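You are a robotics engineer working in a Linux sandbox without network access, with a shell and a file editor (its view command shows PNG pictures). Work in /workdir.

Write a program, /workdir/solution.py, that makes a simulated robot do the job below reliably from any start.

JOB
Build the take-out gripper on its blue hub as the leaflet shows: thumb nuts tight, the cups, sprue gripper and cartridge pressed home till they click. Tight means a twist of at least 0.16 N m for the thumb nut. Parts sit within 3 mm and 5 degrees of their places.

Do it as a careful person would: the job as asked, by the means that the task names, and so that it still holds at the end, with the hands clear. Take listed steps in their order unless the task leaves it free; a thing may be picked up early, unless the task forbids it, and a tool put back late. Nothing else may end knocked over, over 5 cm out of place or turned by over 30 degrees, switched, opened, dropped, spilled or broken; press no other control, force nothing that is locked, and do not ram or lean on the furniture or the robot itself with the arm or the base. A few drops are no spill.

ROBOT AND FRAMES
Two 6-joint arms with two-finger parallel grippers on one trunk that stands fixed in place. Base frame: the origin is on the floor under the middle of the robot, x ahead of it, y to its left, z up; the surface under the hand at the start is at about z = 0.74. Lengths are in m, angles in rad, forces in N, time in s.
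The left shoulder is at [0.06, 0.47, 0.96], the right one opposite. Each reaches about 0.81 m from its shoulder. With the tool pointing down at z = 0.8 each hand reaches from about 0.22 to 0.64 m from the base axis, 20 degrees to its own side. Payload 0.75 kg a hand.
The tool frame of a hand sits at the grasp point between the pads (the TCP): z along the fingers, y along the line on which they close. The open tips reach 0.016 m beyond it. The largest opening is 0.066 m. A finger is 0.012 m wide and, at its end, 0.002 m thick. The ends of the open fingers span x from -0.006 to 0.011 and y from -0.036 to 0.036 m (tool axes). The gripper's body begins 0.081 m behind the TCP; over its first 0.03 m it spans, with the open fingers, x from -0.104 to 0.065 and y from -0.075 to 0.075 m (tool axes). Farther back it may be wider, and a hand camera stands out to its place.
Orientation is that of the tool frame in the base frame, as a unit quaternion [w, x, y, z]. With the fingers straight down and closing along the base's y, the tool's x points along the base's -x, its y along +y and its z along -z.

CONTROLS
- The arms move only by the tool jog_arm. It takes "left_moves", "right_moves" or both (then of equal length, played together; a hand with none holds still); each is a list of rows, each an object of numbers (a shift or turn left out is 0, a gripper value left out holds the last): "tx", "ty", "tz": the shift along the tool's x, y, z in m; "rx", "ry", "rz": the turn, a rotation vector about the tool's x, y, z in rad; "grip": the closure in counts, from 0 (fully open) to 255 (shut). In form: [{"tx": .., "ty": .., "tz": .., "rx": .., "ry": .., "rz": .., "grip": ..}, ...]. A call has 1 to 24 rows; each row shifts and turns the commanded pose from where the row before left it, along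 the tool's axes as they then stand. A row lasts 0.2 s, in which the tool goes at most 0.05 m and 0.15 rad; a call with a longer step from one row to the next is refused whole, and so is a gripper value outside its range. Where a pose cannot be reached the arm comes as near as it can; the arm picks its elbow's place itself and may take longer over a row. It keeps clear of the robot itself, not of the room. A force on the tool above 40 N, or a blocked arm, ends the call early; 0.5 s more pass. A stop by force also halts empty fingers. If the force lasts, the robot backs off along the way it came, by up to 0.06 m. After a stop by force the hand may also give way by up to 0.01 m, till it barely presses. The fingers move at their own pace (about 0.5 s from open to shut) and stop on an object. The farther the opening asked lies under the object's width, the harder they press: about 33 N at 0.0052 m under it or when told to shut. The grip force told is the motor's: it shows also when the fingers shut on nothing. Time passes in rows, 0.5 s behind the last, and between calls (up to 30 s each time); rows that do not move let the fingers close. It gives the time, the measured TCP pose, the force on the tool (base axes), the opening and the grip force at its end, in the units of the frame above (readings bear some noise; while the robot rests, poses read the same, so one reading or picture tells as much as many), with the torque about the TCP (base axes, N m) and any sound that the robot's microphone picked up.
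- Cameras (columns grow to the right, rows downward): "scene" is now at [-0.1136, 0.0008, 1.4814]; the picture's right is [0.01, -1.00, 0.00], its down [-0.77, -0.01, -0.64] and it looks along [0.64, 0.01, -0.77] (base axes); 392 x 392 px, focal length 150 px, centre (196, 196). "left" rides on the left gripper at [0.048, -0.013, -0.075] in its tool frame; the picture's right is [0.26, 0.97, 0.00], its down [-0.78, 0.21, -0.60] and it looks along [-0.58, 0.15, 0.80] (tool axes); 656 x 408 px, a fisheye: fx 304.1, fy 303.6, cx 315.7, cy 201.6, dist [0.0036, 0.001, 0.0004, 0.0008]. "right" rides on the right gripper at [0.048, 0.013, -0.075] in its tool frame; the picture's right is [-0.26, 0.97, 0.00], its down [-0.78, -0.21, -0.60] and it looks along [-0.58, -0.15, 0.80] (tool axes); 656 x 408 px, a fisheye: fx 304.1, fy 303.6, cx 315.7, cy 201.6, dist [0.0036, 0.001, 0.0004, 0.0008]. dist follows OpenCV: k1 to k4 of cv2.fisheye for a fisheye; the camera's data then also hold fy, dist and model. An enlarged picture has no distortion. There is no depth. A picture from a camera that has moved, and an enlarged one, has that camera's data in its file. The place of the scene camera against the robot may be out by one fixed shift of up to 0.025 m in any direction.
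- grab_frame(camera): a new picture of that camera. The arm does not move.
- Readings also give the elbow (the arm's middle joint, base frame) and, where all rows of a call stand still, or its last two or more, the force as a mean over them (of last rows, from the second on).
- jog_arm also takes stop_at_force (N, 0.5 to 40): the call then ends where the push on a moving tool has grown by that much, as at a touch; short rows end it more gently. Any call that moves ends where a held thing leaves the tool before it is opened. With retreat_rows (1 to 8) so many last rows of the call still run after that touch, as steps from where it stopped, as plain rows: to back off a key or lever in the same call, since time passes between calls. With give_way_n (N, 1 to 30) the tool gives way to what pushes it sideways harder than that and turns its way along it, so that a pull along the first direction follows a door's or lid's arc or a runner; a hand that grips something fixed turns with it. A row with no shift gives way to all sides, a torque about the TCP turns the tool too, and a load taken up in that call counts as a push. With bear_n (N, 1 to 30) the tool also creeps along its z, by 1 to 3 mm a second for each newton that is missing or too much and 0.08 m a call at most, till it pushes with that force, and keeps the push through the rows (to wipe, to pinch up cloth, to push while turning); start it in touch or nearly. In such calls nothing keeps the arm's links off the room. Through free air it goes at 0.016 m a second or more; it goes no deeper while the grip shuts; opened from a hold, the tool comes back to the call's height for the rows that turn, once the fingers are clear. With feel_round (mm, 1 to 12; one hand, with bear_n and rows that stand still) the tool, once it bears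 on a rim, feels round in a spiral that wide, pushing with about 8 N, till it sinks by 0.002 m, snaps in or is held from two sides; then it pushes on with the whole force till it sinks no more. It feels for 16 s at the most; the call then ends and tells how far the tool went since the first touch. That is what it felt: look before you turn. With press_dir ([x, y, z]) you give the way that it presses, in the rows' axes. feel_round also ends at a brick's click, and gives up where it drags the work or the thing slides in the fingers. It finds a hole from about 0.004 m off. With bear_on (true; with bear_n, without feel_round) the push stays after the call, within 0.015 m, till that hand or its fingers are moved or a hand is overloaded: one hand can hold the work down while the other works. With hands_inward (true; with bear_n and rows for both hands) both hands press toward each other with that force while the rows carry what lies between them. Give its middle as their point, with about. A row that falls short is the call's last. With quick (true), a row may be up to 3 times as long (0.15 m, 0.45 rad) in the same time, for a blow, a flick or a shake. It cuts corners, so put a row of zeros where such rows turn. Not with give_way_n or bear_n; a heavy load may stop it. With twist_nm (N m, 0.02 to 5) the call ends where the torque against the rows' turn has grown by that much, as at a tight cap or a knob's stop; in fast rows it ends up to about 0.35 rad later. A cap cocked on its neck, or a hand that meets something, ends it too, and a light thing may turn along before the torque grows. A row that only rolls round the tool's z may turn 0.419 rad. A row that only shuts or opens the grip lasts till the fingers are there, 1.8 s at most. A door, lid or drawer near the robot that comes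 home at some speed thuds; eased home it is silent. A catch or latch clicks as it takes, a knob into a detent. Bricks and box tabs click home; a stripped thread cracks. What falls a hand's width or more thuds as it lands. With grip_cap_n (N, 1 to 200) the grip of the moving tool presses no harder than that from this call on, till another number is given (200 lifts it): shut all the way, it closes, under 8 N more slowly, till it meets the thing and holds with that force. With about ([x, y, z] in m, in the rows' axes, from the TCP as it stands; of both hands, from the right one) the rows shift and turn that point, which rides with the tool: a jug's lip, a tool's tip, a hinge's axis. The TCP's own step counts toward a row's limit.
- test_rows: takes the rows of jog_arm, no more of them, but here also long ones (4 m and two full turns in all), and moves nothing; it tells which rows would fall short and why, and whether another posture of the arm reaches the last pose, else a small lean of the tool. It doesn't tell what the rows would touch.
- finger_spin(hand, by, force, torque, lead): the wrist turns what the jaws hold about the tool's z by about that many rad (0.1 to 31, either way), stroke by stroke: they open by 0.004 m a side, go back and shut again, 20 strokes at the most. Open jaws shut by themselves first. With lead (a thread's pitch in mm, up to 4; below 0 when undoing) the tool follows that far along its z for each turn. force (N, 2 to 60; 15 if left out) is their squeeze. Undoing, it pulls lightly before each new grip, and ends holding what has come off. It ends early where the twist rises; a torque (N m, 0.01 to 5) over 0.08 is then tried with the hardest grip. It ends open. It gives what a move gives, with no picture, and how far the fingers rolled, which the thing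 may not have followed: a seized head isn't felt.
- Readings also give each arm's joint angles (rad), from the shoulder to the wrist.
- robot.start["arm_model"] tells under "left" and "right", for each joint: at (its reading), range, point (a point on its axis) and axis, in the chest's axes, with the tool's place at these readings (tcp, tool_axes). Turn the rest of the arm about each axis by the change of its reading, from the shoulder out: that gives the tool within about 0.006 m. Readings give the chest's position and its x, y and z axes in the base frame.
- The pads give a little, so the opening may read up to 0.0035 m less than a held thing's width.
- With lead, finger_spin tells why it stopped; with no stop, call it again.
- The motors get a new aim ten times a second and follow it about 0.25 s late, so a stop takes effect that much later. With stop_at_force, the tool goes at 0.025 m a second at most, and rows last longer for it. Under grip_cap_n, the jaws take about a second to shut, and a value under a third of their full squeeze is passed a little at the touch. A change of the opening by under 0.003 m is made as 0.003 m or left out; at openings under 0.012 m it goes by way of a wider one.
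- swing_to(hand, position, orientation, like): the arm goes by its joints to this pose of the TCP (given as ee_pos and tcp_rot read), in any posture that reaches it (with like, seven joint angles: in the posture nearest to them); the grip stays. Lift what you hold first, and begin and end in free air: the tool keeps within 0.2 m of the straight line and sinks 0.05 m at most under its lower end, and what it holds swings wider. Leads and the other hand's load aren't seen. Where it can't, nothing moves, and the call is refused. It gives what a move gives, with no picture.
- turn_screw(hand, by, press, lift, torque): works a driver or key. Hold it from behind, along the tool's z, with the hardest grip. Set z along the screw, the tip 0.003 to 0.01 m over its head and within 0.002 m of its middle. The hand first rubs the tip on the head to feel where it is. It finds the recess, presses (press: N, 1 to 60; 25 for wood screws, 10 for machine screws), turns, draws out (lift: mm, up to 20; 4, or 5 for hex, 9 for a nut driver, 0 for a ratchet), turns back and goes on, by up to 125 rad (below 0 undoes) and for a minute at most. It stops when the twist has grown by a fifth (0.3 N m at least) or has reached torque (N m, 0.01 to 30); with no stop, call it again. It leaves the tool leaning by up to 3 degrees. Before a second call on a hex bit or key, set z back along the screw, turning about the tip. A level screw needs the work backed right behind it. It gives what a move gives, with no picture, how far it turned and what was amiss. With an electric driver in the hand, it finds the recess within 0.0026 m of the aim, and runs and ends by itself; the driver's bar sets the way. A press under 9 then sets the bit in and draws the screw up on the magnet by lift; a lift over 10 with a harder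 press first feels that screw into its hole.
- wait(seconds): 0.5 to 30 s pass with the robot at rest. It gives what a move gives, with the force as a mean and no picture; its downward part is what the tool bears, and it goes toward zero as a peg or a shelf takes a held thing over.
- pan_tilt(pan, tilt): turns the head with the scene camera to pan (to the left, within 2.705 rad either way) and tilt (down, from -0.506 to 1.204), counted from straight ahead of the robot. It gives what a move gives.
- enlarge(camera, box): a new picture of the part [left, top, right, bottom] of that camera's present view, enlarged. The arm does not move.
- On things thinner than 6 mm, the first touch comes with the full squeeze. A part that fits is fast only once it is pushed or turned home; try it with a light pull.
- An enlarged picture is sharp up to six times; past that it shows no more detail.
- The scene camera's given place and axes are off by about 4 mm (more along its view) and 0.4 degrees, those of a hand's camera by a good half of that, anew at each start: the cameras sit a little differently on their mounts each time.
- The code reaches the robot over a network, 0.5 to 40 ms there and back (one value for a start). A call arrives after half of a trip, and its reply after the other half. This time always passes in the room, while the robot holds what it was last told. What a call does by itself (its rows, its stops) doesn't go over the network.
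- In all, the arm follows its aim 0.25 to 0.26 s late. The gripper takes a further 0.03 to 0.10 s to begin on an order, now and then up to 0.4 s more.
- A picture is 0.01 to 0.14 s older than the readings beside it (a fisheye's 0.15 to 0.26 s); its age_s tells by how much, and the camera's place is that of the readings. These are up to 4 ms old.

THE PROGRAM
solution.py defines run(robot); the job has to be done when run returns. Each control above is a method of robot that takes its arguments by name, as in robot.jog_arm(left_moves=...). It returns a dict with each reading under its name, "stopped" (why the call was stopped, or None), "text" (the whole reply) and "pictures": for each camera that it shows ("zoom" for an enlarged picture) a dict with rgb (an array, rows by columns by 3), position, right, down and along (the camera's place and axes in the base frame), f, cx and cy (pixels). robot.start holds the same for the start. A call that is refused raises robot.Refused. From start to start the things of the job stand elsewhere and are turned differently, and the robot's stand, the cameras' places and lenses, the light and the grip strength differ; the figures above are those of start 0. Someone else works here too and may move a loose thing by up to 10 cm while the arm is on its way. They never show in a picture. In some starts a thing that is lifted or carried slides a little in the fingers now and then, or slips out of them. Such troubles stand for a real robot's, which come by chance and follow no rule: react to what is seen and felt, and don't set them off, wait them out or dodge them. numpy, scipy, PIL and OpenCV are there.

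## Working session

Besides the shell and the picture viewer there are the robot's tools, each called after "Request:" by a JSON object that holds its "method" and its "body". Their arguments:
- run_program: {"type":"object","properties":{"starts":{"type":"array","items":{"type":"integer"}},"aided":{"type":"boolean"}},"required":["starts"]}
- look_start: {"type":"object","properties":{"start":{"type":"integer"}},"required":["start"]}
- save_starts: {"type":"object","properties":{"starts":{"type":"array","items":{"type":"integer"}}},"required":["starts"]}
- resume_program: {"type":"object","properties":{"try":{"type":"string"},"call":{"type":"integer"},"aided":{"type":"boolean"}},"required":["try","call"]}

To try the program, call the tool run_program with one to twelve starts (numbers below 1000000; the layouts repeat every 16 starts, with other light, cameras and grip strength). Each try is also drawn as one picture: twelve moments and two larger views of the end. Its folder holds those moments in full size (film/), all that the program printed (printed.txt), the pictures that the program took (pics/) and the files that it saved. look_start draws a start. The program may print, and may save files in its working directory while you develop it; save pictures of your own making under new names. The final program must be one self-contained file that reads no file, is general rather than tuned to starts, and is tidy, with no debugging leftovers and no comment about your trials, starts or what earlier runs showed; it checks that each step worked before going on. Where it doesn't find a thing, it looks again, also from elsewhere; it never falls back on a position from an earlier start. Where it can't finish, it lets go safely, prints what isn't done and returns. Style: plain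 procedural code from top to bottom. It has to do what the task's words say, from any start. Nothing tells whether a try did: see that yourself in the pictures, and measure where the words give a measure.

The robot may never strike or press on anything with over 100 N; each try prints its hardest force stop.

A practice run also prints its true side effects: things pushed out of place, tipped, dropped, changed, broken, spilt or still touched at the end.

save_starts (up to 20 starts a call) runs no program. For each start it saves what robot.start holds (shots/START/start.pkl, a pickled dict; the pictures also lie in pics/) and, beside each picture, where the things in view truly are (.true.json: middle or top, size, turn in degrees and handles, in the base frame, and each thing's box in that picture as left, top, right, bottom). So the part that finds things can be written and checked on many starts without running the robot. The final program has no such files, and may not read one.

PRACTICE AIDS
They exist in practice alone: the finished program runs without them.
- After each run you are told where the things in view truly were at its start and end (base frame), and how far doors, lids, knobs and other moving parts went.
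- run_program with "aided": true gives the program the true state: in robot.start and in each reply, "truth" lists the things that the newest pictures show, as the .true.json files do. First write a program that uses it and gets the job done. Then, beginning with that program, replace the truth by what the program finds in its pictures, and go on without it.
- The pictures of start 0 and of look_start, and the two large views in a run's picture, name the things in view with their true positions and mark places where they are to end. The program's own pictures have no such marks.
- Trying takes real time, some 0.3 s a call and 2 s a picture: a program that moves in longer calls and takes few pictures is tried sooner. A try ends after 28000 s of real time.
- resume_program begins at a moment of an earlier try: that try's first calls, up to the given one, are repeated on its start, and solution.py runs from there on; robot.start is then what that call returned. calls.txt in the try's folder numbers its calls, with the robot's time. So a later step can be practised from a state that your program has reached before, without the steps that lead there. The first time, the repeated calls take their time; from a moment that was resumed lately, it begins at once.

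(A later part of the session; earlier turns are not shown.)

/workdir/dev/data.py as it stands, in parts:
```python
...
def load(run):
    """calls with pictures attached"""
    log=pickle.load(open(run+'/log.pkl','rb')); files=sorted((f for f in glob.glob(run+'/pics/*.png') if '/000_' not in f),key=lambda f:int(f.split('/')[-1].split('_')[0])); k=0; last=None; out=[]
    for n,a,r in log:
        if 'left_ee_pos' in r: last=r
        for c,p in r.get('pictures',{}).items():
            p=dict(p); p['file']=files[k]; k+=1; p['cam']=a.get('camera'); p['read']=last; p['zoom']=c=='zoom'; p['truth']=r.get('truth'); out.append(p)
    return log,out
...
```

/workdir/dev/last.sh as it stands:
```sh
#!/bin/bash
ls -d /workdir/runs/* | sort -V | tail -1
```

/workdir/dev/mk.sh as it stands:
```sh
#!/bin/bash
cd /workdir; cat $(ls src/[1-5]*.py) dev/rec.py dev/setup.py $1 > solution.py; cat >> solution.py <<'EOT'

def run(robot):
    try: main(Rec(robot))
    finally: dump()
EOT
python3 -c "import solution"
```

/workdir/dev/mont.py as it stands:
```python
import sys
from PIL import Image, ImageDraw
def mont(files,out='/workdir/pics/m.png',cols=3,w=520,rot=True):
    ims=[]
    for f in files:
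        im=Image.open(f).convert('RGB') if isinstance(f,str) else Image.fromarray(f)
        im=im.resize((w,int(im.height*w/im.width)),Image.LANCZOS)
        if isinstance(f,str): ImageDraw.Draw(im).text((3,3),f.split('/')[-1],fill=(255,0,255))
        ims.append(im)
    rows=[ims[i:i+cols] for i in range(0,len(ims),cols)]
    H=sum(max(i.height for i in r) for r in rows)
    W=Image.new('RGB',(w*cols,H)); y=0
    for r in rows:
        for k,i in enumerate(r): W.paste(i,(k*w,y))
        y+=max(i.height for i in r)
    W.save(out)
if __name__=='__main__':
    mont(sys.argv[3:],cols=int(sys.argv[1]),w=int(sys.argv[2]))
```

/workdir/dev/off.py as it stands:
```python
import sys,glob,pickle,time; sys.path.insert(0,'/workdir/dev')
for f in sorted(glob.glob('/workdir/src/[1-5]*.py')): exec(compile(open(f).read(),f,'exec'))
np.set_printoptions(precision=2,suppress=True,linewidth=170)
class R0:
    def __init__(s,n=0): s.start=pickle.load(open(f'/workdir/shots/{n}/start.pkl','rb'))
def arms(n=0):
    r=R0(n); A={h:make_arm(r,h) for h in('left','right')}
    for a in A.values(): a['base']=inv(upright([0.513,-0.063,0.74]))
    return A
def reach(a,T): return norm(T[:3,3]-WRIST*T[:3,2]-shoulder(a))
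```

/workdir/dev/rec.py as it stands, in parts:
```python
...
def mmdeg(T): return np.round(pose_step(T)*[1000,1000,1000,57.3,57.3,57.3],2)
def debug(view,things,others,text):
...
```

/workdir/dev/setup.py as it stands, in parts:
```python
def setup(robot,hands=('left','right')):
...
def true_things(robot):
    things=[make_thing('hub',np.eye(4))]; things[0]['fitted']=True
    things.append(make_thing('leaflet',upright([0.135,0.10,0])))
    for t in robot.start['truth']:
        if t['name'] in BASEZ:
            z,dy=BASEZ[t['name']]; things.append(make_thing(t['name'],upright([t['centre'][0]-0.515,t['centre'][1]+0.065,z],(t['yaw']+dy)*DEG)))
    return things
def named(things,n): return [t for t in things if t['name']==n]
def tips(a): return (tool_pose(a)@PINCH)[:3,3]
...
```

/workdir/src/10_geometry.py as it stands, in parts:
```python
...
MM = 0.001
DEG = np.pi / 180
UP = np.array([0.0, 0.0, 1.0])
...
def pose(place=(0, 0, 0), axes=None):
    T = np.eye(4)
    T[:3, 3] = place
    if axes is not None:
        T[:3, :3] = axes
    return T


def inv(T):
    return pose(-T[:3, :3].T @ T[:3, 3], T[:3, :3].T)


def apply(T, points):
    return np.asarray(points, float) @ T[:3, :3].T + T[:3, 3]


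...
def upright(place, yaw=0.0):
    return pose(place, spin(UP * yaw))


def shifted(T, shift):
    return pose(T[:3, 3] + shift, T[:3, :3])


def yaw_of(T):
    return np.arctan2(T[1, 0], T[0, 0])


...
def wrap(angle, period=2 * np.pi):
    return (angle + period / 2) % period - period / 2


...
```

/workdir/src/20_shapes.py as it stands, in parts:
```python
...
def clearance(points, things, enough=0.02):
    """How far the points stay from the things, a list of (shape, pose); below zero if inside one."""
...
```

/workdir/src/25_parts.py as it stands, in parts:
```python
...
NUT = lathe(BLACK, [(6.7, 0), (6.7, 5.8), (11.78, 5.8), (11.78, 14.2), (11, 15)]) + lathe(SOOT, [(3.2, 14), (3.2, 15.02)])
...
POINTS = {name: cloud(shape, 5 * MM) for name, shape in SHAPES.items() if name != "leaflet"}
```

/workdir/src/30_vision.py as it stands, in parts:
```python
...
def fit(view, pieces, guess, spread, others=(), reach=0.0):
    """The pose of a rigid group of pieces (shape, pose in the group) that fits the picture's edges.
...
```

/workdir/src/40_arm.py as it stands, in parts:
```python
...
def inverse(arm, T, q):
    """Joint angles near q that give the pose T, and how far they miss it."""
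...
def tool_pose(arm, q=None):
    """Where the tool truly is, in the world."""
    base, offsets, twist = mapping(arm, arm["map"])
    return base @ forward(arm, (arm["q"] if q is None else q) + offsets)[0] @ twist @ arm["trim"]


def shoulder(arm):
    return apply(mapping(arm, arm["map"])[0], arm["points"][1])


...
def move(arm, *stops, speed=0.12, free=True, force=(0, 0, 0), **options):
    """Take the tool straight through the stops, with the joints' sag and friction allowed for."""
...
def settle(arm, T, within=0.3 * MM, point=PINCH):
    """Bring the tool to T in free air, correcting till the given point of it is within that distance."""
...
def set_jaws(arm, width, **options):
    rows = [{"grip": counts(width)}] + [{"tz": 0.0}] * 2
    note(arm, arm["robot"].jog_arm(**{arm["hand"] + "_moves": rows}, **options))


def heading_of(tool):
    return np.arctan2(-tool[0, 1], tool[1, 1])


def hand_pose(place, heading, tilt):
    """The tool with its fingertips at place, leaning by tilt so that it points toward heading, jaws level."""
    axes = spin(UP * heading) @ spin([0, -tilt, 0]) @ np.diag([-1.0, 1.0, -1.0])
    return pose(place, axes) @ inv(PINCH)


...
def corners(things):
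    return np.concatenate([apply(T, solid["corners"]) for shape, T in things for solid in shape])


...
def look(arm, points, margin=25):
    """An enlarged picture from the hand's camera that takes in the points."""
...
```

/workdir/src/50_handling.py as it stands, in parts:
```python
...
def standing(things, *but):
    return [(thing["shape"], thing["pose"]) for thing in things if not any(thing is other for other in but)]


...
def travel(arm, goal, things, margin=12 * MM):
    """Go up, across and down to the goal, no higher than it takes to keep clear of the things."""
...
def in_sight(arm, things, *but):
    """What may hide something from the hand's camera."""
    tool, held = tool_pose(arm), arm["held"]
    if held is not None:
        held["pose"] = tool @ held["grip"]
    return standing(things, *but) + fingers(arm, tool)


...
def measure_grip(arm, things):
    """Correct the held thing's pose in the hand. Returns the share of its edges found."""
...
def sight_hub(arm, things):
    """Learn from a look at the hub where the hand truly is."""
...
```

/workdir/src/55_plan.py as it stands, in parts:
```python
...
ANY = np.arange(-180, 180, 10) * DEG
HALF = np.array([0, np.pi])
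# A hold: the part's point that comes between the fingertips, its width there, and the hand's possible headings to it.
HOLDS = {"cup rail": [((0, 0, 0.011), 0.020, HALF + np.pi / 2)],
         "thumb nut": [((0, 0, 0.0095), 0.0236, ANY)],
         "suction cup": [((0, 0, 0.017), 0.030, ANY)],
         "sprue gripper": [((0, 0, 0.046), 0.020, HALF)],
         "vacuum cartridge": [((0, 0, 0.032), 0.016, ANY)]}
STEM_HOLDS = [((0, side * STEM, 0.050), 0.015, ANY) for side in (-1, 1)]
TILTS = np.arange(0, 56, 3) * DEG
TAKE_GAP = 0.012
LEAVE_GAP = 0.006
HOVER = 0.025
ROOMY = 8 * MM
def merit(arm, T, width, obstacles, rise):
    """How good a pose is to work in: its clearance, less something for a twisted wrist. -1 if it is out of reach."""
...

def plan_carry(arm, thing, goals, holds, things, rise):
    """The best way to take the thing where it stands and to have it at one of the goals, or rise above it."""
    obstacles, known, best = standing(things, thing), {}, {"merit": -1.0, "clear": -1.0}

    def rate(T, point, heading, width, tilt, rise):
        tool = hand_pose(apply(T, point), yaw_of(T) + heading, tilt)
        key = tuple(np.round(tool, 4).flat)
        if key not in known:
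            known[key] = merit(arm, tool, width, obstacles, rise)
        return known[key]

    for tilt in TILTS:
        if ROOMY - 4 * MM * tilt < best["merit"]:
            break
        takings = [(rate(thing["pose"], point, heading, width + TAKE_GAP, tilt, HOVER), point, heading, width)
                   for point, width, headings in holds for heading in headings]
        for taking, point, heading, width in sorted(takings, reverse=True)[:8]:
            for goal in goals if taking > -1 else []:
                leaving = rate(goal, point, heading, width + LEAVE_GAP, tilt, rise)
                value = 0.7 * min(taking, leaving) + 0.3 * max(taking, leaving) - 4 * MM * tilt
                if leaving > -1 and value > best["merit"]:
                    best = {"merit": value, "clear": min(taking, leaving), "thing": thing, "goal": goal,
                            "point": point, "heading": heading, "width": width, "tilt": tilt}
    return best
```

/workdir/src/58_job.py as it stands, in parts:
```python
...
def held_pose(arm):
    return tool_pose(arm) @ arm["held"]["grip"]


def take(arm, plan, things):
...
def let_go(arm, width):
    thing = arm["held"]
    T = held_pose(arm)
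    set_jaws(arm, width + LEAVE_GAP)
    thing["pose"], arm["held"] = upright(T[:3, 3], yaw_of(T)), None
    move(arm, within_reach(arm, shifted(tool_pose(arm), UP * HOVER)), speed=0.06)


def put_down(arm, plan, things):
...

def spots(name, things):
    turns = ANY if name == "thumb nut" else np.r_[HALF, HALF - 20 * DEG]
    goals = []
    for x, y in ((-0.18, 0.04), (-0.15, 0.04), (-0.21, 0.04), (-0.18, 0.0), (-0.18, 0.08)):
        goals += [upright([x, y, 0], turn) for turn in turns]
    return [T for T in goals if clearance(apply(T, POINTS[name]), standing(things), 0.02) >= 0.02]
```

View /workdir/pics/m.png

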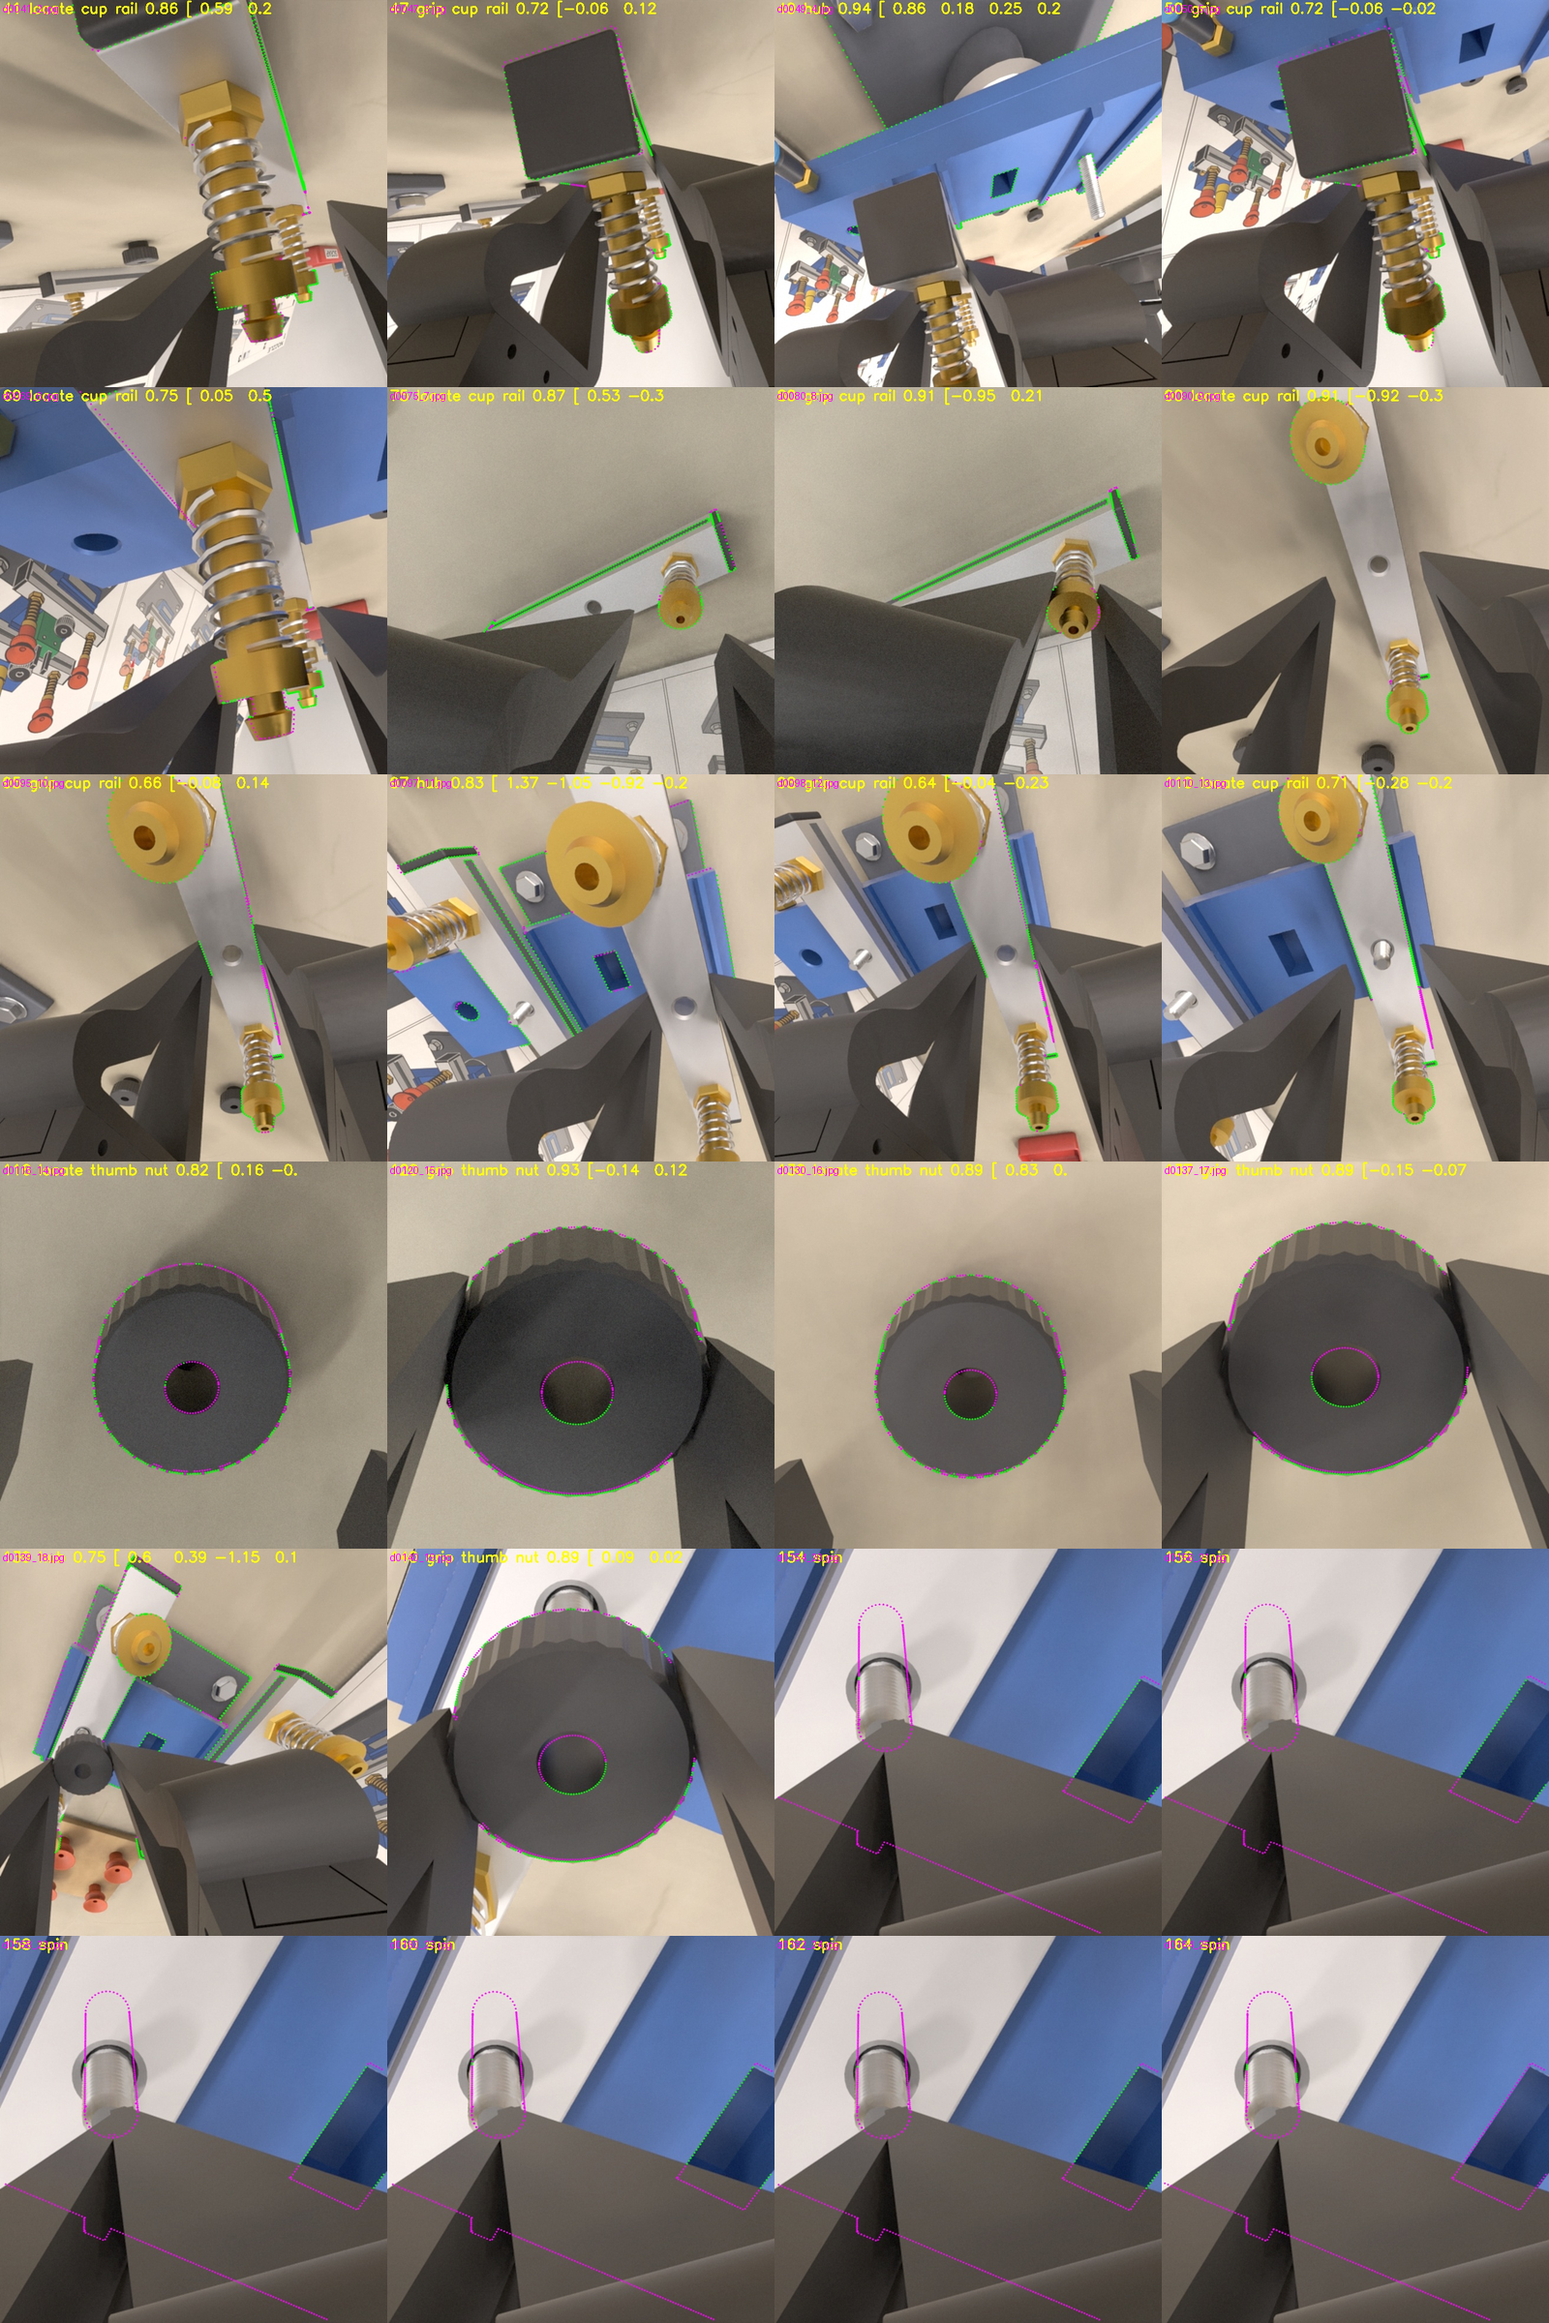

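```bash
cd /workdir
python3 - <<'E'
s=open('src/55_plan.py').read()
a=s.index('def plan_carry')
s=s[:a]+'''def plan_carry(arm, thing, starts, goals, holds, things, rise):
    """The best way to take the thing at one of the starts and to have it at one of the goals, or rise above it."""
    obstacles, known, best = standing(things, thing), {}, {"merit": -1.0, "clear": -1.0}

    def rate(T, point, heading, width, tilt, rise):
        tool = hand_pose(apply(T, point), yaw_of(T) + heading, tilt)
        key = tuple(np.round(tool, 4).flat)
        if key not in known:
            known[key] = merit(arm, tool, width, obstacles, rise)
        return known[key]

    for tilt in TILTS:
        if ROOMY - 4 * MM * tilt < best["merit"]:
            break
        takings = [(rate(start, point, heading, width + TAKE_GAP, tilt, HOVER), start, point, heading, width)
                   for start in starts for point, width, headings in holds for heading in headings]
        for taking, start, point, heading, width in sorted(takings, key=lambda taking: -taking[0])[:12]:
            for goal in goals if taking > -1 else []:
                leaving = rate(goal, point, heading, width + LEAVE_GAP, tilt, rise)
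                value = 0.7 * min(taking, leaving) + 0.3 * max(taking, leaving) - 4 * MM * tilt
                if leaving > -1 and value > best["merit"]:
                    best = {"merit": value, "clear": min(taking, leaving), "thing": thing, "start": start,
                            "goal": goal, "point": point, "heading": heading, "width": width, "tilt": tilt}
    return best


def turned(name, T):
    """The poses that are as good as T for a part of that name."""
    return [T @ upright((0, 0, 0), turn) for turn in (ANY if HOLDS[name][0][2] is ANY else HALF)]


def free_spots(arms, thing, things):
    """Poses on the bare table that both hands can reach."""
    middle = (shoulder(arms["left"]) + shoulder(arms["right"])) / 2 * [1, 1, 0]
    yaws = [0] if HOLDS[thing["name"]][0][2] is ANY else np.arange(-20, 41, 10) * DEG
    spots = [upright(middle + [x, y, 0], yaw) for x in (0.24, 0.27, 0.30) for y in (-0.05, -0.02, 0.01) for yaw in yaws]
    return [T for T in spots if clearance(apply(T, POINTS[thing["name"]]), standing(things, thing), 0.02) >= 0.02]
'''
open('src/55_plan.py','w').write(s)
s=open('src/58_job.py').read()
s=s[:s.index('def spots')].rstrip()+'\n'
open('src/58_job.py','w').write(s)
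s=open('dev/setup.py').read()
s+='''
def sh(p): return 'none' if p['merit']<-0.5 else 'm%.1f c%.1f y%.0f t%.0f h%.0f>%.0f start %s goal %s'%(p['merit']*1000,p['clear']*1000,p['point'][1]*1000,p['tilt']/DEG,wrap(p['heading']+yaw_of(p['start']))/DEG,wrap(p['heading']+yaw_of(p['goal']))/DEG,p['start'][:2,3],p['goal'][:3,3])
def stageplan(A,name,seat,things,rise):
    loose=[t for t in named(things,name) if not t['fitted']]; out=[]
    for t in loose:
        r=plan_carry(A['right'],t,free_spots(A,t,things),turned(name,seat),HOLDS[name],things,rise)
        l=plan_carry(A['left'],t,[t['pose']],turned(name,r['start']),HOLDS[name]+(STEM_HOLDS if name=='cup rail' else []),things,HOVER)
        out.append((l,r))
    return max(out,key=lambda p:p[0]['merit']+p[1]['merit'])
def stage(A,name,seat,things,rise):
    l=A['left']; p,r=stageplan(A,name,seat,things,rise)
    print('stage',name,sh(p),'|',sh(r)); take(l,p,things); put_down(l,p,things); travel(l,l['home'],things); th=p['thing']
    p=plan_carry(A['right'],th,[th['pose']],turned(name,seat),HOLDS[name],things,rise); print('fit',sh(p)); return p
def over(a,p,things,entry):
    th=p['thing']
    def target(up): return shifted(p['goal']@inv(th['grip']),UP*up)
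    travel(a,target(entry+0.008),things)
    sight_hub(a,things); measure_grip(a,things)
    move(a,target(entry+0.004),speed=0.03); print('settled',settle(a,target(entry+0.003),0.7*MM)*1000,mmdeg(inv(p['goal'])@held_pose(a)))
    return target
def do_rails(A,things):
    a=A['right']
    for x in (0.042,-0.042):
        p=stage(A,'cup rail',pose([x,0,0.066]),things,0.04); th=p['thing']
        take(a,p,things); target=over(a,p,things,0.0317)
        for up in (0.027,0.008,-0.003):
            move(a,target(up),speed=0.02,free=False); print(up,mmdeg(inv(p['goal'])@held_pose(a)),a['force'])
        let_go(a,p['width']); th['fitted']=True; th['pose']=p['goal'].copy()
        travel(a,a['home'],things)
'''
open('dev/setup.py','w').write(s)
E
cat > dev/t7.py <<'E'
exec(open('/workdir/dev/off.py').read()); exec(open('/workdir/dev/setup.py').read())
import json
def tt(n):
    r=R0(n); r.start['truth']=json.load(open(f'/workdir/shots/{n}/pics/000_scene.true.json'))['things']; return true_things(r)
if __name__=='__main__':
  for n in range(16):
    A=arms(n); things=tt(n); t0=time.time(); print(n)
    for name,z,rise in (('cup rail',0.066,0.04),('thumb nut',0.086,0.02)):
      for x in (0.042,-0.042):
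        l,r=stageplan(A,name,pose([x,0,z]),things,rise); print('  ',name,sh(l),'|',sh(r)); l['thing']['pose']=pose([x,0,z]); l['thing']['fitted']=True
    print(time.time()-t0)
E
python3 dev/t7.py
```

```text
0
   cup rail m8.0 c8.0 y44 t0 h-55>-30 start [0.03 0.21] goal [-0.15  0.07  0.  ] | m1.3 c1.7 y0 t27 h120>90 start [-0.15  0.07] goal [0.04 0.   0.07]
   cup rail m7.6 c8.0 y44 t6 h-37>-60 start [0.08 0.2 ] goal [-0.21  0.07  0.  ] | m5.6 c4.6 y0 t0 h70>90 start [-0.21  0.07] goal [-0.04  0.    0.07]
   thumb nut m8.0 c8.0 y0 t0 h-43>-60 start [-0.09  0.21] goal [-0.18  0.07  0.  ] | m5.1 c5.7 y0 t18 h60>60 start [-0.18  0.07] goal [0.04 0.   0.09]
   thumb nut m8.0 c8.0 y0 t0 h-44>-60 start [-0.03  0.15] goal [-0.21  0.04  0.  ] | m7.6 c7.4 y0 t0 h60>50 start [-0.21  0.04] goal [-0.04  0.    0.09]
32.38612198829651
1
   cup rail m8.0 c8.0 y44 t0 h-40>-40 start [0.06 0.24] goal [-0.15  0.07  0.  ] | m1.3 c1.7 y0 t27 h120>90 start [-0.15  0.07] goal [0.04 0.   0.07]
   cup rail m8.0 c8.0 y-44 t0 h-43>-60 start [-0.11  0.18] goal [-0.21  0.07  0.  ] | m5.6 c4.6 y0 t0 h70>90 start [-0.21  0.07] goal [-0.04  0.    0.07]
   thumb nut m8.0 c8.0 y0 t0 h-31>-60 start [-0.06  0.25] goal [-0.18  0.07  0.  ] | m5.1 c5.7 y0 t18 h60>60 start [-0.18  0.07] goal [0.04 0.   0.09]
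   thumb nut m8.0 c8.0 y0 t0 h-31>-60 start [-0.03  0.15] goal [-0.21  0.07  0.  ] | m7.6 c7.4 y0 t0 h70>50 start [-0.21  0.07] goal [-0.04  0.    0.09]
32.69371151924133
2
   cup rail m8.0 c8.0 y44 t0 h-92>-50 start [0.01 0.17] goal [-0.21  0.07  0.  ] | m1.3 c1.7 y0 t27 h130>90 start [-0.21  0.07] goal [0.04 0.   0.07]
   cup rail m7.5 c7.9 y44 t6 h-56>-50 start [0.06 0.18] goal [-0.21  0.01  0.  ] | m5.6 c4.6 y0 t0 h90>90 start [-0.21  0.01] goal [-0.04  0.    0.07]
   thumb nut m8.0 c8.0 y0 t0 h-70>-70 start [-0.17  0.09] goal [-0.18  0.07  0.  ] | m5.1 c5.7 y0 t18 h60>60 start [-0.18  0.07] goal [0.04 0.   0.09]
   thumb nut m8.0 c8.0 y0 t0 h-33>-70 start [0.05 0.28] goal [-0.15  0.04  0.  ] | m7.6 c7.4 y0 t0 h50>50 start [-0.15  0.04] goal [-0.04  0.    0.09]
22.427095413208008
3
   cup rail m8.0 c8.0 y44 t0 h-70>-20 start [0.02 0.21] goal [-0.18  0.04  0.  ] | m1.3 c1.7 y0 t27 h130>90 start [-0.18  0.04] goal [0.04 0.   0.07]
   cup rail m7.5 c8.0 y44 t6 h-36>-50 start [0.08 0.2 ] goal [-0.21  0.07  0.  ] | m5.6 c4.6 y0 t0 h70>90 start [-0.21  0.07] goal [-0.04  0.    0.07]
   thumb nut m8.0 c8.0 y0 t0 h-43>-60 start [-0.13  0.23] goal [-0.18  0.07  0.  ] | m5.1 c5.7 y0 t18 h60>60 start [-0.18  0.07] goal [0.04 0.   0.09]
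   thumb nut m7.8 c8.0 y0 t3 h-51>-60 start [-0.12  0.06] goal [-0.15  0.01  0.  ] | m7.6 c7.4 y0 t0 h60>50 start [-0.15  0.01] goal [-0.04  0.    0.09]
26.34055805206299
4
   cup rail m8.0 c8.0 y44 t0 h-55>-30 start [-0.01  0.24] goal [-0.15  0.07  0.  ] | m1.3 c1.7 y0 t27 h120>90 start [-0.15  0.07] goal [0.04 0.   0.07]
   cup rail m2.5 c4.5 y44 t33 h-61>-90 start [0.14 0.12] goal [-0.21  0.07  0.  ] | m5.6 c4.6 y0 t0 h70>90 start [-0.21  0.07] goal [-0.04  0.    0.07]
   thumb nut m8.0 c8.0 y0 t0 h-38>-60 start [-0.07  0.2 ] goal [-0.18  0.07  0.  ] | m5.1 c5.7 y0 t18 h60>60 start [-0.18  0.07] goal [0.04 0.   0.09]
   thumb nut m8.0 c8.0 y0 t0 h-49>-60 start [0.07 0.26] goal [-0.21  0.01  0.  ] | m7.6 c7.4 y0 t0 h60>50 start [-0.21  0.01] goal [-0.04  0.    0.09]
31.70902991294861
5
   cup rail m8.0 c8.0 y-44 t0 h-62>-10 start [0.01 0.24] goal [-0.18  0.07  0.  ] | m1.3 c1.7 y0 t27 h130>90 start [-0.18  0.07] goal [0.04 0.   0.07]
   cup rail m6.3 c7.5 y44 t18 h-48>-80 start [0.1  0.13] goal [-0.21  0.07  0.  ] | m5.6 c4.6 y0 t0 h70>90 start [-0.21  0.07] goal [-0.04  0.    0.07]
   thumb nut m8.0 c8.0 y0 t0 h-52>-60 start [-0.14  0.12] goal [-0.18  0.07  0.  ] | m5.1 c5.7 y0 t18 h60>60 start [-0.18  0.07] goal [0.04 0.   0.09]
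   thumb nut m6.3 c7.7 y0 t21 h-45>-70 start [-0.04  0.1 ] goal [-0.21  0.01  0.  ] | m7.6 c7.4 y0 t0 h60>50 start [-0.21  0.01] goal [-0.04  0.    0.09]
31.528208255767822
6
   cup rail m8.0 c8.0 y44 t0 h-62>-30 start [-0.01  0.2 ] goal [-0.15  0.07  0.  ] | m1.3 c1.7 y0 t27 h120>90 start [-0.15  0.07] goal [0.04 0.   0.07]
   cup rail m3.4 c5.9 y-44 t42 h-28>-20 start [0.15 0.15] goal [-0.21  0.07  0.  ] | m5.6 c4.6 y0 t0 h70>90 start [-0.21  0.07] goal [-0.04  0.    0.07]
   thumb nut m8.0 c8.0 y0 t0 h-52>-60 start [-0.17  0.2 ] goal [-0.18  0.07  0.  ] | m5.1 c5.7 y0 t18 h60>60 start [-0.18  0.07] goal [0.04 0.   0.09]
   thumb nut m8.0 c8.0 y0 t0 h-50>-60 start [-0.07  0.15] goal [-0.21  0.07  0.  ] | m7.6 c7.4 y0 t0 h60>50 start [-0.21  0.07] goal [-0.04  0.    0.09]
33.126187324523926
7
   cup rail m8.0 c8.0 y44 t0 h-65>-20 start [0.02 0.19] goal [-0.15  0.07  0.  ] | m1.3 c1.7 y0 t27 h120>90 start [-0.15  0.07] goal [0.04 0.   0.07]
   cup rail m3.8 c5.8 y-44 t36 h-21>-30 start [0.14 0.18] goal [-0.21  0.07  0.  ] | m5.6 c4.6 y0 t0 h70>90 start [-0.21  0.07] goal [-0.04  0.    0.07]
   thumb nut m8.0 c8.0 y0 t0 h-42>-60 start [-0.1   0.16] goal [-0.18  0.07  0.  ] | m5.1 c5.7 y0 t18 h60>60 start [-0.18  0.07] goal [0.04 0.   0.09]
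   thumb nut m5.3 c7.0 y0 t27 h-52>-150 start [0.03 0.1 ] goal [-0.21  0.04  0.  ] | m7.6 c7.4 y0 t0 h60>50 start [-0.21  0.04] goal [-0.04  0.    0.09]
35.8290753364563
8
   cup rail m8.0 c8.0 y44 t0 h-64>-40 start [0.02 0.16] goal [-0.15  0.07  0.  ] | m1.3 c1.7 y0 t27 h120>90 start [-0.15  0.07] goal [0.04 0.   0.07]
   cup rail m5.1 c6.4 y44 t24 h-43>-90 start [0.12 0.11] goal [-0.21  0.07  0.  ] | m5.6 c4.6 y0 t0 h70>90 start [-0.21  0.07] goal [-0.04  0.    0.07]
   thumb nut m8.0 c8.0 y0 t0 h-26>-60 start [-0.01  0.29] goal [-0.18  0.07  0.  ] | m5.1 c5.7 y0 t18 h60>60 start [-0.18  0.07] goal [0.04 0.   0.09]
   thumb nut m7.8 c8.0 y0 t3 h-51>-60 start [-0.1   0.16] goal [-0.15  0.01  0.  ] | m7.6 c7.4 y0 t0 h60>50 start [-0.15  0.01] goal [-0.04  0.    0.09]
35.05777716636658
9
   cup rail m8.0 c8.0 y44 t0 h-81>-30 start [0.02 0.18] goal [-0.15  0.07  0.  ] | m1.3 c1.7 y0 t27 h120>90 start [-0.15  0.07] goal [0.04 0.   0.07]
   cup rail m6.8 c7.7 y44 t15 h-52>-60 start [0.1  0.21] goal [-0.21  0.07  0.  ] | m5.6 c4.6 y0 t0 h70>90 start [-0.21  0.07] goal [-0.04  0.    0.07]
   thumb nut m8.0 c8.0 y0 t0 h-47>-60 start [-0.05  0.2 ] goal [-0.18  0.07  0.  ] | m5.1 c5.7 y0 t18 h60>60 start [-0.18  0.07] goal [0.04 0.   0.09]
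   thumb nut m7.8 c8.0 y0 t3 h-47>-60 start [-0.12  0.18] goal [-0.15  0.01  0.  ] | m7.6 c7.4 y0 t0 h50>50 start [-0.15  0.01] goal [-0.04  0.    0.09]
34.48386311531067
10
   cup rail m8.0 c8.0 y44 t0 h-24>20 start [0.   0.24] goal [-0.15  0.07  0.  ] | m1.3 c1.7 y0 t27 h120>90 start [-0.15  0.07] goal [0.04 0.   0.07]
   cup rail m4.0 c5.8 y-44 t36 h-37>-30 start [0.12 0.13] goal [-0.21  0.07  0.  ] | m5.6 c4.6 y0 t0 h70>90 start [-0.21  0.07] goal [-0.04  0.    0.07]
   thumb nut m8.0 c8.0 y0 t0 h-50>-60 start [-0.12  0.15] goal [-0.18  0.07  0.  ] | m5.1 c5.7 y0 t18 h60>60 start [-0.18  0.07] goal [0.04 0.   0.09]
   thumb nut m7.4 c7.8 y0 t6 h35>-60 start [-0.02  0.12] goal [-0.15  0.04  0.  ] | m7.6 c7.4 y0 t0 h60>50 start [-0.15  0.04] goal [-0.04  0.    0.09]
37.66309452056885
11
   cup rail m8.0 c8.0 y0 t0 h-84>-50 start [-0.01  0.16] goal [-0.18  0.07  0.  ] | m1.3 c1.7 y0 t27 h130>90 start [-0.18  0.07] goal [0.04 0.   0.07]
   cup rail m4.7 c6.0 y44 t27 h-40>-60 start [0.1  0.08] goal [-0.21  0.01  0.  ] | m5.6 c4.6 y0 t0 h70>90 start [-0.21  0.01] goal [-0.04  0.    0.07]
   thumb nut m8.0 c8.0 y0 t0 h-56>-60 start [-0.18  0.14] goal [-0.18  0.07  0.  ] | m5.1 c5.7 y0 t18 h60>60 start [-0.18  0.07] goal [0.04 0.   0.09]
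   thumb nut m8.0 c8.0 y0 t0 h-43>-70 start [-0.07  0.16] goal [-0.21  0.07  0.  ] | m7.6 c7.4 y0 t0 h60>50 start [-0.21  0.07] goal [-0.04  0.    0.09]
29.783430337905884
12
   cup rail m8.0 c8.0 y44 t0 h-56>-10 start [0.02 0.2 ] goal [-0.18  0.07  0.  ] | m1.3 c1.7 y0 t27 h130>90 start [-0.18  0.07] goal [0.04 0.   0.07]
   cup rail m7.1 c7.9 y44 t12 h-42>-60 start [0.1 0.2] goal [-0.21  0.07  0.  ] | m5.6 c4.6 y0 t0 h70>90 start [-0.21  0.07] goal [-0.04  0.    0.07]
   thumb nut m8.0 c8.0 y0 t0 h-24>-50 start [-0.04  0.25] goal [-0.18  0.07  0.  ] | m5.1 c5.7 y0 t18 h60>60 start [-0.18  0.07] goal [0.04 0.   0.09]
   thumb nut m8.0 c8.0 y0 t0 h-58>-50 start [-0.14  0.11] goal [-0.15  0.07  0.  ] | m7.6 c7.4 y0 t0 h60>50 start [-0.15  0.07] goal [-0.04  0.    0.09]
26.526333332061768
13
   cup rail m8.0 c8.0 y44 t0 h-77>-40 start [0.02 0.18] goal [-0.21  0.04  0.  ] | m1.3 c1.7 y0 t27 h130>90 start [-0.21  0.04] goal [0.04 0.   0.07]
   cup rail m8.0 c8.0 y44 t0 h-48>-60 start [0.07 0.24] goal [-0.21  0.07  0.  ] | m5.6 c4.6 y0 t0 h70>90 start [-0.21  0.07] goal [-0.04  0.    0.07]
   thumb nut m8.0 c8.0 y0 t0 h-65>-70 start [-0.15  0.06] goal [-0.18  0.07  0.  ] | m5.1 c5.7 y0 t18 h60>60 start [-0.18  0.07] goal [0.04 0.   0.09]
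   thumb nut m7.8 c8.0 y0 t3 h-48>-60 start [-0.1   0.18] goal [-0.15  0.01  0.  ] | m7.6 c7.4 y0 t0 h60>50 start [-0.15  0.01] goal [-0.04  0.    0.09]
20.337051391601562
14
   cup rail m8.0 c8.0 y44 t0 h-60>-20 start [-0.02  0.19] goal [-0.21  0.01  0.  ] | m1.3 c1.7 y0 t27 h130>90 start [-0.21  0.01] goal [0.04 0.   0.07]
   cup rail m6.9 c7.7 y44 t12 h-55>-30 start [0.07 0.15] goal [-0.21  0.01  0.  ] | m5.6 c4.6 y0 t0 h110>90 start [-0.21  0.01] goal [-0.04  0.    0.07]
   thumb nut m8.0 c8.0 y0 t0 h-62>-60 start [-0.17  0.06] goal [-0.18  0.07  0.  ] | m5.1 c5.7 y0 t18 h60>60 start [-0.18  0.07] goal [0.04 0.   0.09]
   thumb nut m8.0 c8.0 y0 t0 h-35>-60 start [0.04 0.26] goal [-0.18  0.01  0.  ] | m7.6 c7.4 y0 t0 h60>50 start [-0.18  0.01] goal [-0.04  0.    0.09]
17.46896719932556
15
   cup rail m8.0 c8.0 y-44 t0 h-81>-30 start [-0.11  0.2 ] goal [-0.21  0.04  0.  ] | m1.3 c1.7 y0 t27 h130>90 start [-0.21  0.04] goal [0.04 0.   0.07]
   cup rail m7.3 c7.9 y44 t9 h-18>-60 start [0.07 0.14] goal [-0.21  0.07  0.  ] | m5.6 c4.6 y0 t0 h80>90 start [-0.21  0.07] goal [-0.04  0.    0.07]
   thumb nut m8.0 c8.0 y0 t0 h-64>-60 start [-0.16  0.07] goal [-0.18  0.07  0.  ] | m5.1 c5.7 y0 t18 h60>60 start [-0.18  0.07] goal [0.04 0.   0.09]
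   thumb nut m8.0 c8.0 y0 t0 h-42>-70 start [-0.04  0.25] goal [-0.21  0.07  0.  ] | m7.6 c7.4 y0 t0 h60>50 start [-0.21  0.07] goal [-0.04  0.    0.09]
17.669295072555542
```

```bash
cd /workdir; sed -i 's/((0, 0, 0.011), 0.020, HALF + np.pi \/ 2)/((0, 0, 0.0125), 0.020, HALF + np.pi \/ 2)/' src/55_plan.py
cat > dev/e6.py <<'E'
def arc(a,centre,h0,h1,tilt,**k):
    n=int(abs(h1-h0)/(7*DEG))+1
    return move(a,*[hand_pose(centre,h,tilt) for h in np.linspace(h0,h1,n+1)[1:]],speed=0.1,**k)
def j6(a):
    qa=inverse(a,a['aim'],a['q'])[0]; return (a['q']-qa)*1000
def main(robot):
    A=setup(robot); a=A['right']; l=A['left']; things=true_things(robot)
    do_rails(A,things)
    for x,h0,h1 in ((0.042,85,15),(-0.042,130,50)):
        seat=pose([x,0,0.086])
        p=stage(A,'thumb nut',seat,things,0.02); th=p['thing']; tilt=p['tilt']
        p['goal']=upright(seat[:3,3],h0*DEG-p['heading'])
        take(a,p,things); target=over(a,p,things,0.0117)
        for up in (0.009,0.004,0.002):
            move(a,target(up),speed=0.02,free=False); print(up,mmdeg(inv(p['goal'])@held_pose(a)),a['force'])
        c=np.array([x,0,0.086+0.0095+0.003])
        for k in range(34):
            st=arc(a,c,h0*DEG,h1*DEG,tilt,free=False,rests=3)
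            print(k,'turned',st,'tips',tips(a)*1000,'h %.1f'%(heading_of(tool_pose(a))/DEG),'F',a['force'],'T',a['torque'],'lag',j6(a),a['width'],a['squeeze'])
            set_jaws(a,0.0236+0.006,grip_cap_n=12); a['held']=None
            c=np.array([x,0,0.086+0.011])
            arc(a,c,h1*DEG,h0*DEG,tilt)
            if k%4==0:
                th['pose']=pose([x,0,0.089]); v=look(a,corners(standing([th])))
                T,s,_=fit(v,[(NUT,np.eye(4))],th['pose'],[1*MM,1*MM,3*MM,.01,.01,.01],in_sight(a,things,th),3*MM); debug(v,[(NUT,T)],in_sight(a,things,th),'nut %.2f %s'%(s,T[:3,3]*1000))
            set_jaws(a,0,grip_cap_n=12)
        set_jaws(a,0,grip_cap_n=200)
        for d in range(2,42,3):
            move(a,hand_pose(c,(h0-d)*DEG,tilt),free=False,rests=3)
            print(d,'tips',tips(a)*1000,'h %.1f'%(heading_of(tool_pose(a))/DEG),'F',a['force'],'T',a['torque'],'lag',j6(a),a['width'],a['squeeze'])
        set_jaws(a,0.0236+0.006); th['pose']=seat; th['fitted']=True
        travel(a,a['home'],things)
E
dev/mk.sh dev/e6.py
```

```text
(no output)
```

Request:
{"method": "run_program", "body": {"starts": [0], "aided": true}}

```text
start 0: the program crashed; ended at 265 s after 148 calls; force stops 0; side effects: rail nut is still touched; picture: runs/014_start0/film.png
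truly, at the start (base frame, m): cup rail middle [0.547, 0.144, 0.771], turned -85.0 degrees; cup rail middle [0.592, 0.13, 0.771], turned -87.0 degrees; thumb nut middle [0.424, 0.143, 0.747], turned -73.0 degrees; suction cup middle [0.513, -0.211, 0.763], turned -86.0 degrees; suction cup middle [0.518, -0.275, 0.763], turned -86.0 degrees; thumb nut middle [0.487, 0.082, 0.747], turned -64.0 degrees; suction cup middle [0.577, -0.207, 0.763], turned -86.0 degrees; suction cup middle [0.581, -0.271, 0.763], turned -86.0 degrees; sprue gripper middle [0.375, -0.142, 0.78], turned -89.0 degrees; vacuum cartridge middle [0.376, -0.21, 0.771], turned -89.0 degrees; parts block middle [0.376, -0.176, 0.749], turned -89.0 degrees; peg board middle [0.547, -0.241, 0.748], turned -86.0 degrees
truly, at the end (base frame, m): cup rail middle [0.591, 0.033, 0.805], turned 75.0 degrees; cup rail middle [0.473, -0.065, 0.837], turned -90.0 degrees; thumb nut middle [0.361, 0.009, 0.767], turned -90.0 degrees; thumb nut middle [0.487, 0.082, 0.747], turned -64.0 degrees; sprue gripper middle [0.375, -0.142, 0.78], turned -89.0 degrees; vacuum cartridge middle [0.376, -0.21, 0.771], turned -89.0 degrees; parts block middle [0.376, -0.176, 0.749], turned -89.0 degrees; peg board middle [0.547, -0.241, 0.748], turned -86.0 degrees; gripper leaflet middle [0.738, 0.037, 0.873], turned -92.0 degrees; scrap tray middle [0.525, 0.44, 0.755], turned -90.0 degrees; filter block middle [0.485, 0.565, 0.749], turned -90.0 degrees
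 2.7  0.  -3.4]
  [77] grip cup rail 0.91 [-0.08  0.21 -0.29  0.41  1.16  0.05] sd [0.15 0.1  0.22 0.13 0.19 0.04]
down [-1.86 -1.46 -0.79 -0.26  0.25 -0.23] [-0.6 -0.2  2. ]
fit m6.6 c6.0 y0 t0 h130>90 start [-0.15  0.04] goal [-0.04  0.    0.07]
  [88] locate cup rail 0.59 [-0.43  0.62 -1.72 -0.49  0.02 -0.06]
closed 0.0196 33.2 [-0.05  0.87  1.39] [ 3.7   5.52 -0.45]
lifted 0.0196 [ 0.5 -0.1 -4.2]
  [99] grip cup rail 0.57 [-0.31  0.07 -0.16 -0.25  0.43  0.06] sd [0.06 0.05 0.08 0.09 0.07 0.04]
  [101] hub 0.40 [-0.11 -0.76  0.2  -0.07 -0.15  0.01]
  [102] grip cup rail 0.66 [-0.02 -0.23  0.01  0.33 -0.03 -0.05] sd [0.06 0.03 0.08 0.06 0.07 0.04]
settled 1.6737831185814376 [ 0.49  1.4  35.53  0.42 -0.18  0.04]
0.027 [-0.48 -0.13 25.32 -0.05  0.23 -0.02] [1.8 2.6 0.3]
0.008 [ 0.42  0.32  9.71  0.24 -0.02 -0.05] [1.  0.2 0.4]
-0.003 [ 0.19  0.02 -0.95  0.03 -0.33 -0.03] [0.4 1.8 4.6]
stage thumb nut m8.0 c8.0 y0 t0 h-133>-150 start [-0.09  0.21] goal [-0.15  0.07  0.  ] | m5.1 c5.7 y0 t18 h60>60 start [-0.15  0.07] goal [0.04 0.   0.09]
  [121] locate thumb nut 0.77 [-0.18 -0.03  0.7  -0.28  0.11 -0.  ]
closed 0.0229 33.1 [-0.94 -0.77  0.04] [0.47 0.12 3.36]
lifted 0.0229 [-0.8  0.9 -2.5]
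  [129] grip thumb nut 0.89 [-1.    0.08  0.73  0.55  1.28  0.01] sd [0.04 0.04 0.07 0.28 0.24 1.49]
down [ 0.27 -0.08  0.23  0.   -0.09  0.15] [-0.7  1.3  7.7]
fit m5.1 c5.7 y0 t18 h60>60 start [-0.15  0.07] goal [0.04 0.   0.09]
  [139] locate thumb nut 0.81 [ 0.12  0.5  -0.76  0.03 -0.1   0.  ]
closed 0.0229 32.6 [-0.12  0.04 -0.2 ] [-1.18 -1.    3.19]
lifted 0.0229 [-0.1  0.4 -2.6]
  [148] grip thumb nut 0.89 [-0.67 -0.26  1.32 -0.45 -1.86  0.15] sd [0.05 0.02 0.09 0.48 0.18 1.42]
Traceback (most recent call last):
  File "solution.py", line 1044, in run
    try: main(Rec(robot))
         ~~~~^^^^^^^^^^^^
  File "solution.py", line 1022, in main
    take(a,p,things); target=over(a,p,things,0.0117)
                             ~~~~^^^^^^^^^^^^^^^^^^^
  File "solution.py", line 997, in over
    travel(a,target(entry+0.008),things)
    ~~~~~~^^^^^^^^^^^^^^^^^^^^^^^^^^^^^^
  File "solution.py", line 716, in travel
    raise Trouble("the %s hand cannot reach where it has to go" % arm["hand"])
<run_path>.Trouble: the right hand cannot reach where it has to go
```

```bash
cd /workdir; d=$(dev/last.sh); sed -n 13,40p $d/printed.txt; python3 dev/mont.py 4 400 $(ls $d/d0*.jpg | head -8)
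```

```text
stage cup rail m8.0 c8.0 y44 t0 h-125>-100 start [0.03 0.21] goal [-0.15  0.07  0.  ] | m2.4 c3.2 y0 t27 h120>90 start [-0.15  0.07] goal [0.04 0.   0.07]
  [26] locate cup rail 0.68 [-0.22 -0.75 -0.84 -0.28 -0.11 -0.07]
closed 0.0132 32.3 [-0.19  0.29 -0.06] [-4.35  2.41  1.17]
lifted 0.0132 [-0.4  0.2 -3.4]
  [33] grip cup rail 0.72 [-1.53  0.32  2.91  0.43  1.5   0.14] sd [0.2  0.07 0.35 0.11 0.22 0.13]
down [-0.02 -1.26 -2.3  -0.14 -0.11 -0.14] [0.1 0.4 0.2]
fit m2.4 c3.2 y0 t27 h120>90 start [-0.15  0.07] goal [0.04 0.   0.07]
  [43] locate cup rail 0.74 [ 2.25  1.22 -1.36 -0.36  0.25  0.8 ]
closed 0.0196 32.8 [ 1.42  0.51 -0.37] [-1.99 -3.27  2.15]
lifted 0.0196 [ 3.   3.2 -4.1]
  [47] grip cup rail 0.63 [-0.31 -0.05  0.09  0.22  0.28  0.02] sd [0.03 0.05 0.05 0.06 0.05 0.06]
  [49] hub 0.82 [ 0.55 -0.37  0.03 -0.07 -0.34 -0.01]
  [50] grip cup rail 0.65 [ 0.06  0.12  0.01 -0.11  0.08 -0.05] sd [0.03 0.04 0.05 0.05 0.05 0.05]
settled 3.4096144933113557 [-0.83 -0.27 31.39 -0.17  0.37  0.05]
0.027 [ 1.23  1.18 32.35  0.2  -0.23 -0.  ] [ 3.2  2.2 -2.1]
0.008 [ 5.39  4.75 31.92  2.04 -1.51 -0.43] [ 0.3 -1.  15.4]
-0.003 [ 7.79  7.48 31.36  2.92 -2.24 -0.39] [-1.  -2.8 18.9]
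   [63] jog_arm stopped: stopped in row 3 (right hand): the held thing left the tool; the commanded pose is now the measured one
stage cup rail m7.4 c7.8 y44 t6 h-27>10 start [0.08 0.2 ] goal [-0.15  0.04  0.  ] | m6.6 c6.0 y0 t0 h130>90 start [-0.15  0.04] goal [-0.04  0.    0.07]
  [69] locate cup rail 0.91 [ 0.5   1.17 -1.39  0.    0.34  0.28]
closed 0.0134 32.7 [-0.21  0.53  0.46] [-1.25  0.53 -0.24]
lifted 0.0134 [ 2.7  0.  -3.4]
  [77] grip cup rail 0.91 [-0.08  0.21 -0.29  0.41  1.16  0.05] sd [0.15 0.1  0.22 0.13 0.19 0.04]
down [-1.86 -1.46 -0.79 -0.26  0.25 -0.23] [-0.6 -0.2  2. ]
fit m6.6 c6.0 y0 t0 h130>90 start [-0.15  0.04] goal [-0.04  0.    0.07]
  [88] locate cup rail 0.59 [-0.43  0.62 -1.72 -0.49  0.02 -0.06]
closed 0.0196 33.2 [-0.05  0.87  1.39] [ 3.7   5.52 -0.45]
lifted 0.0196 [ 0.5 -0.1 -4.2]
```

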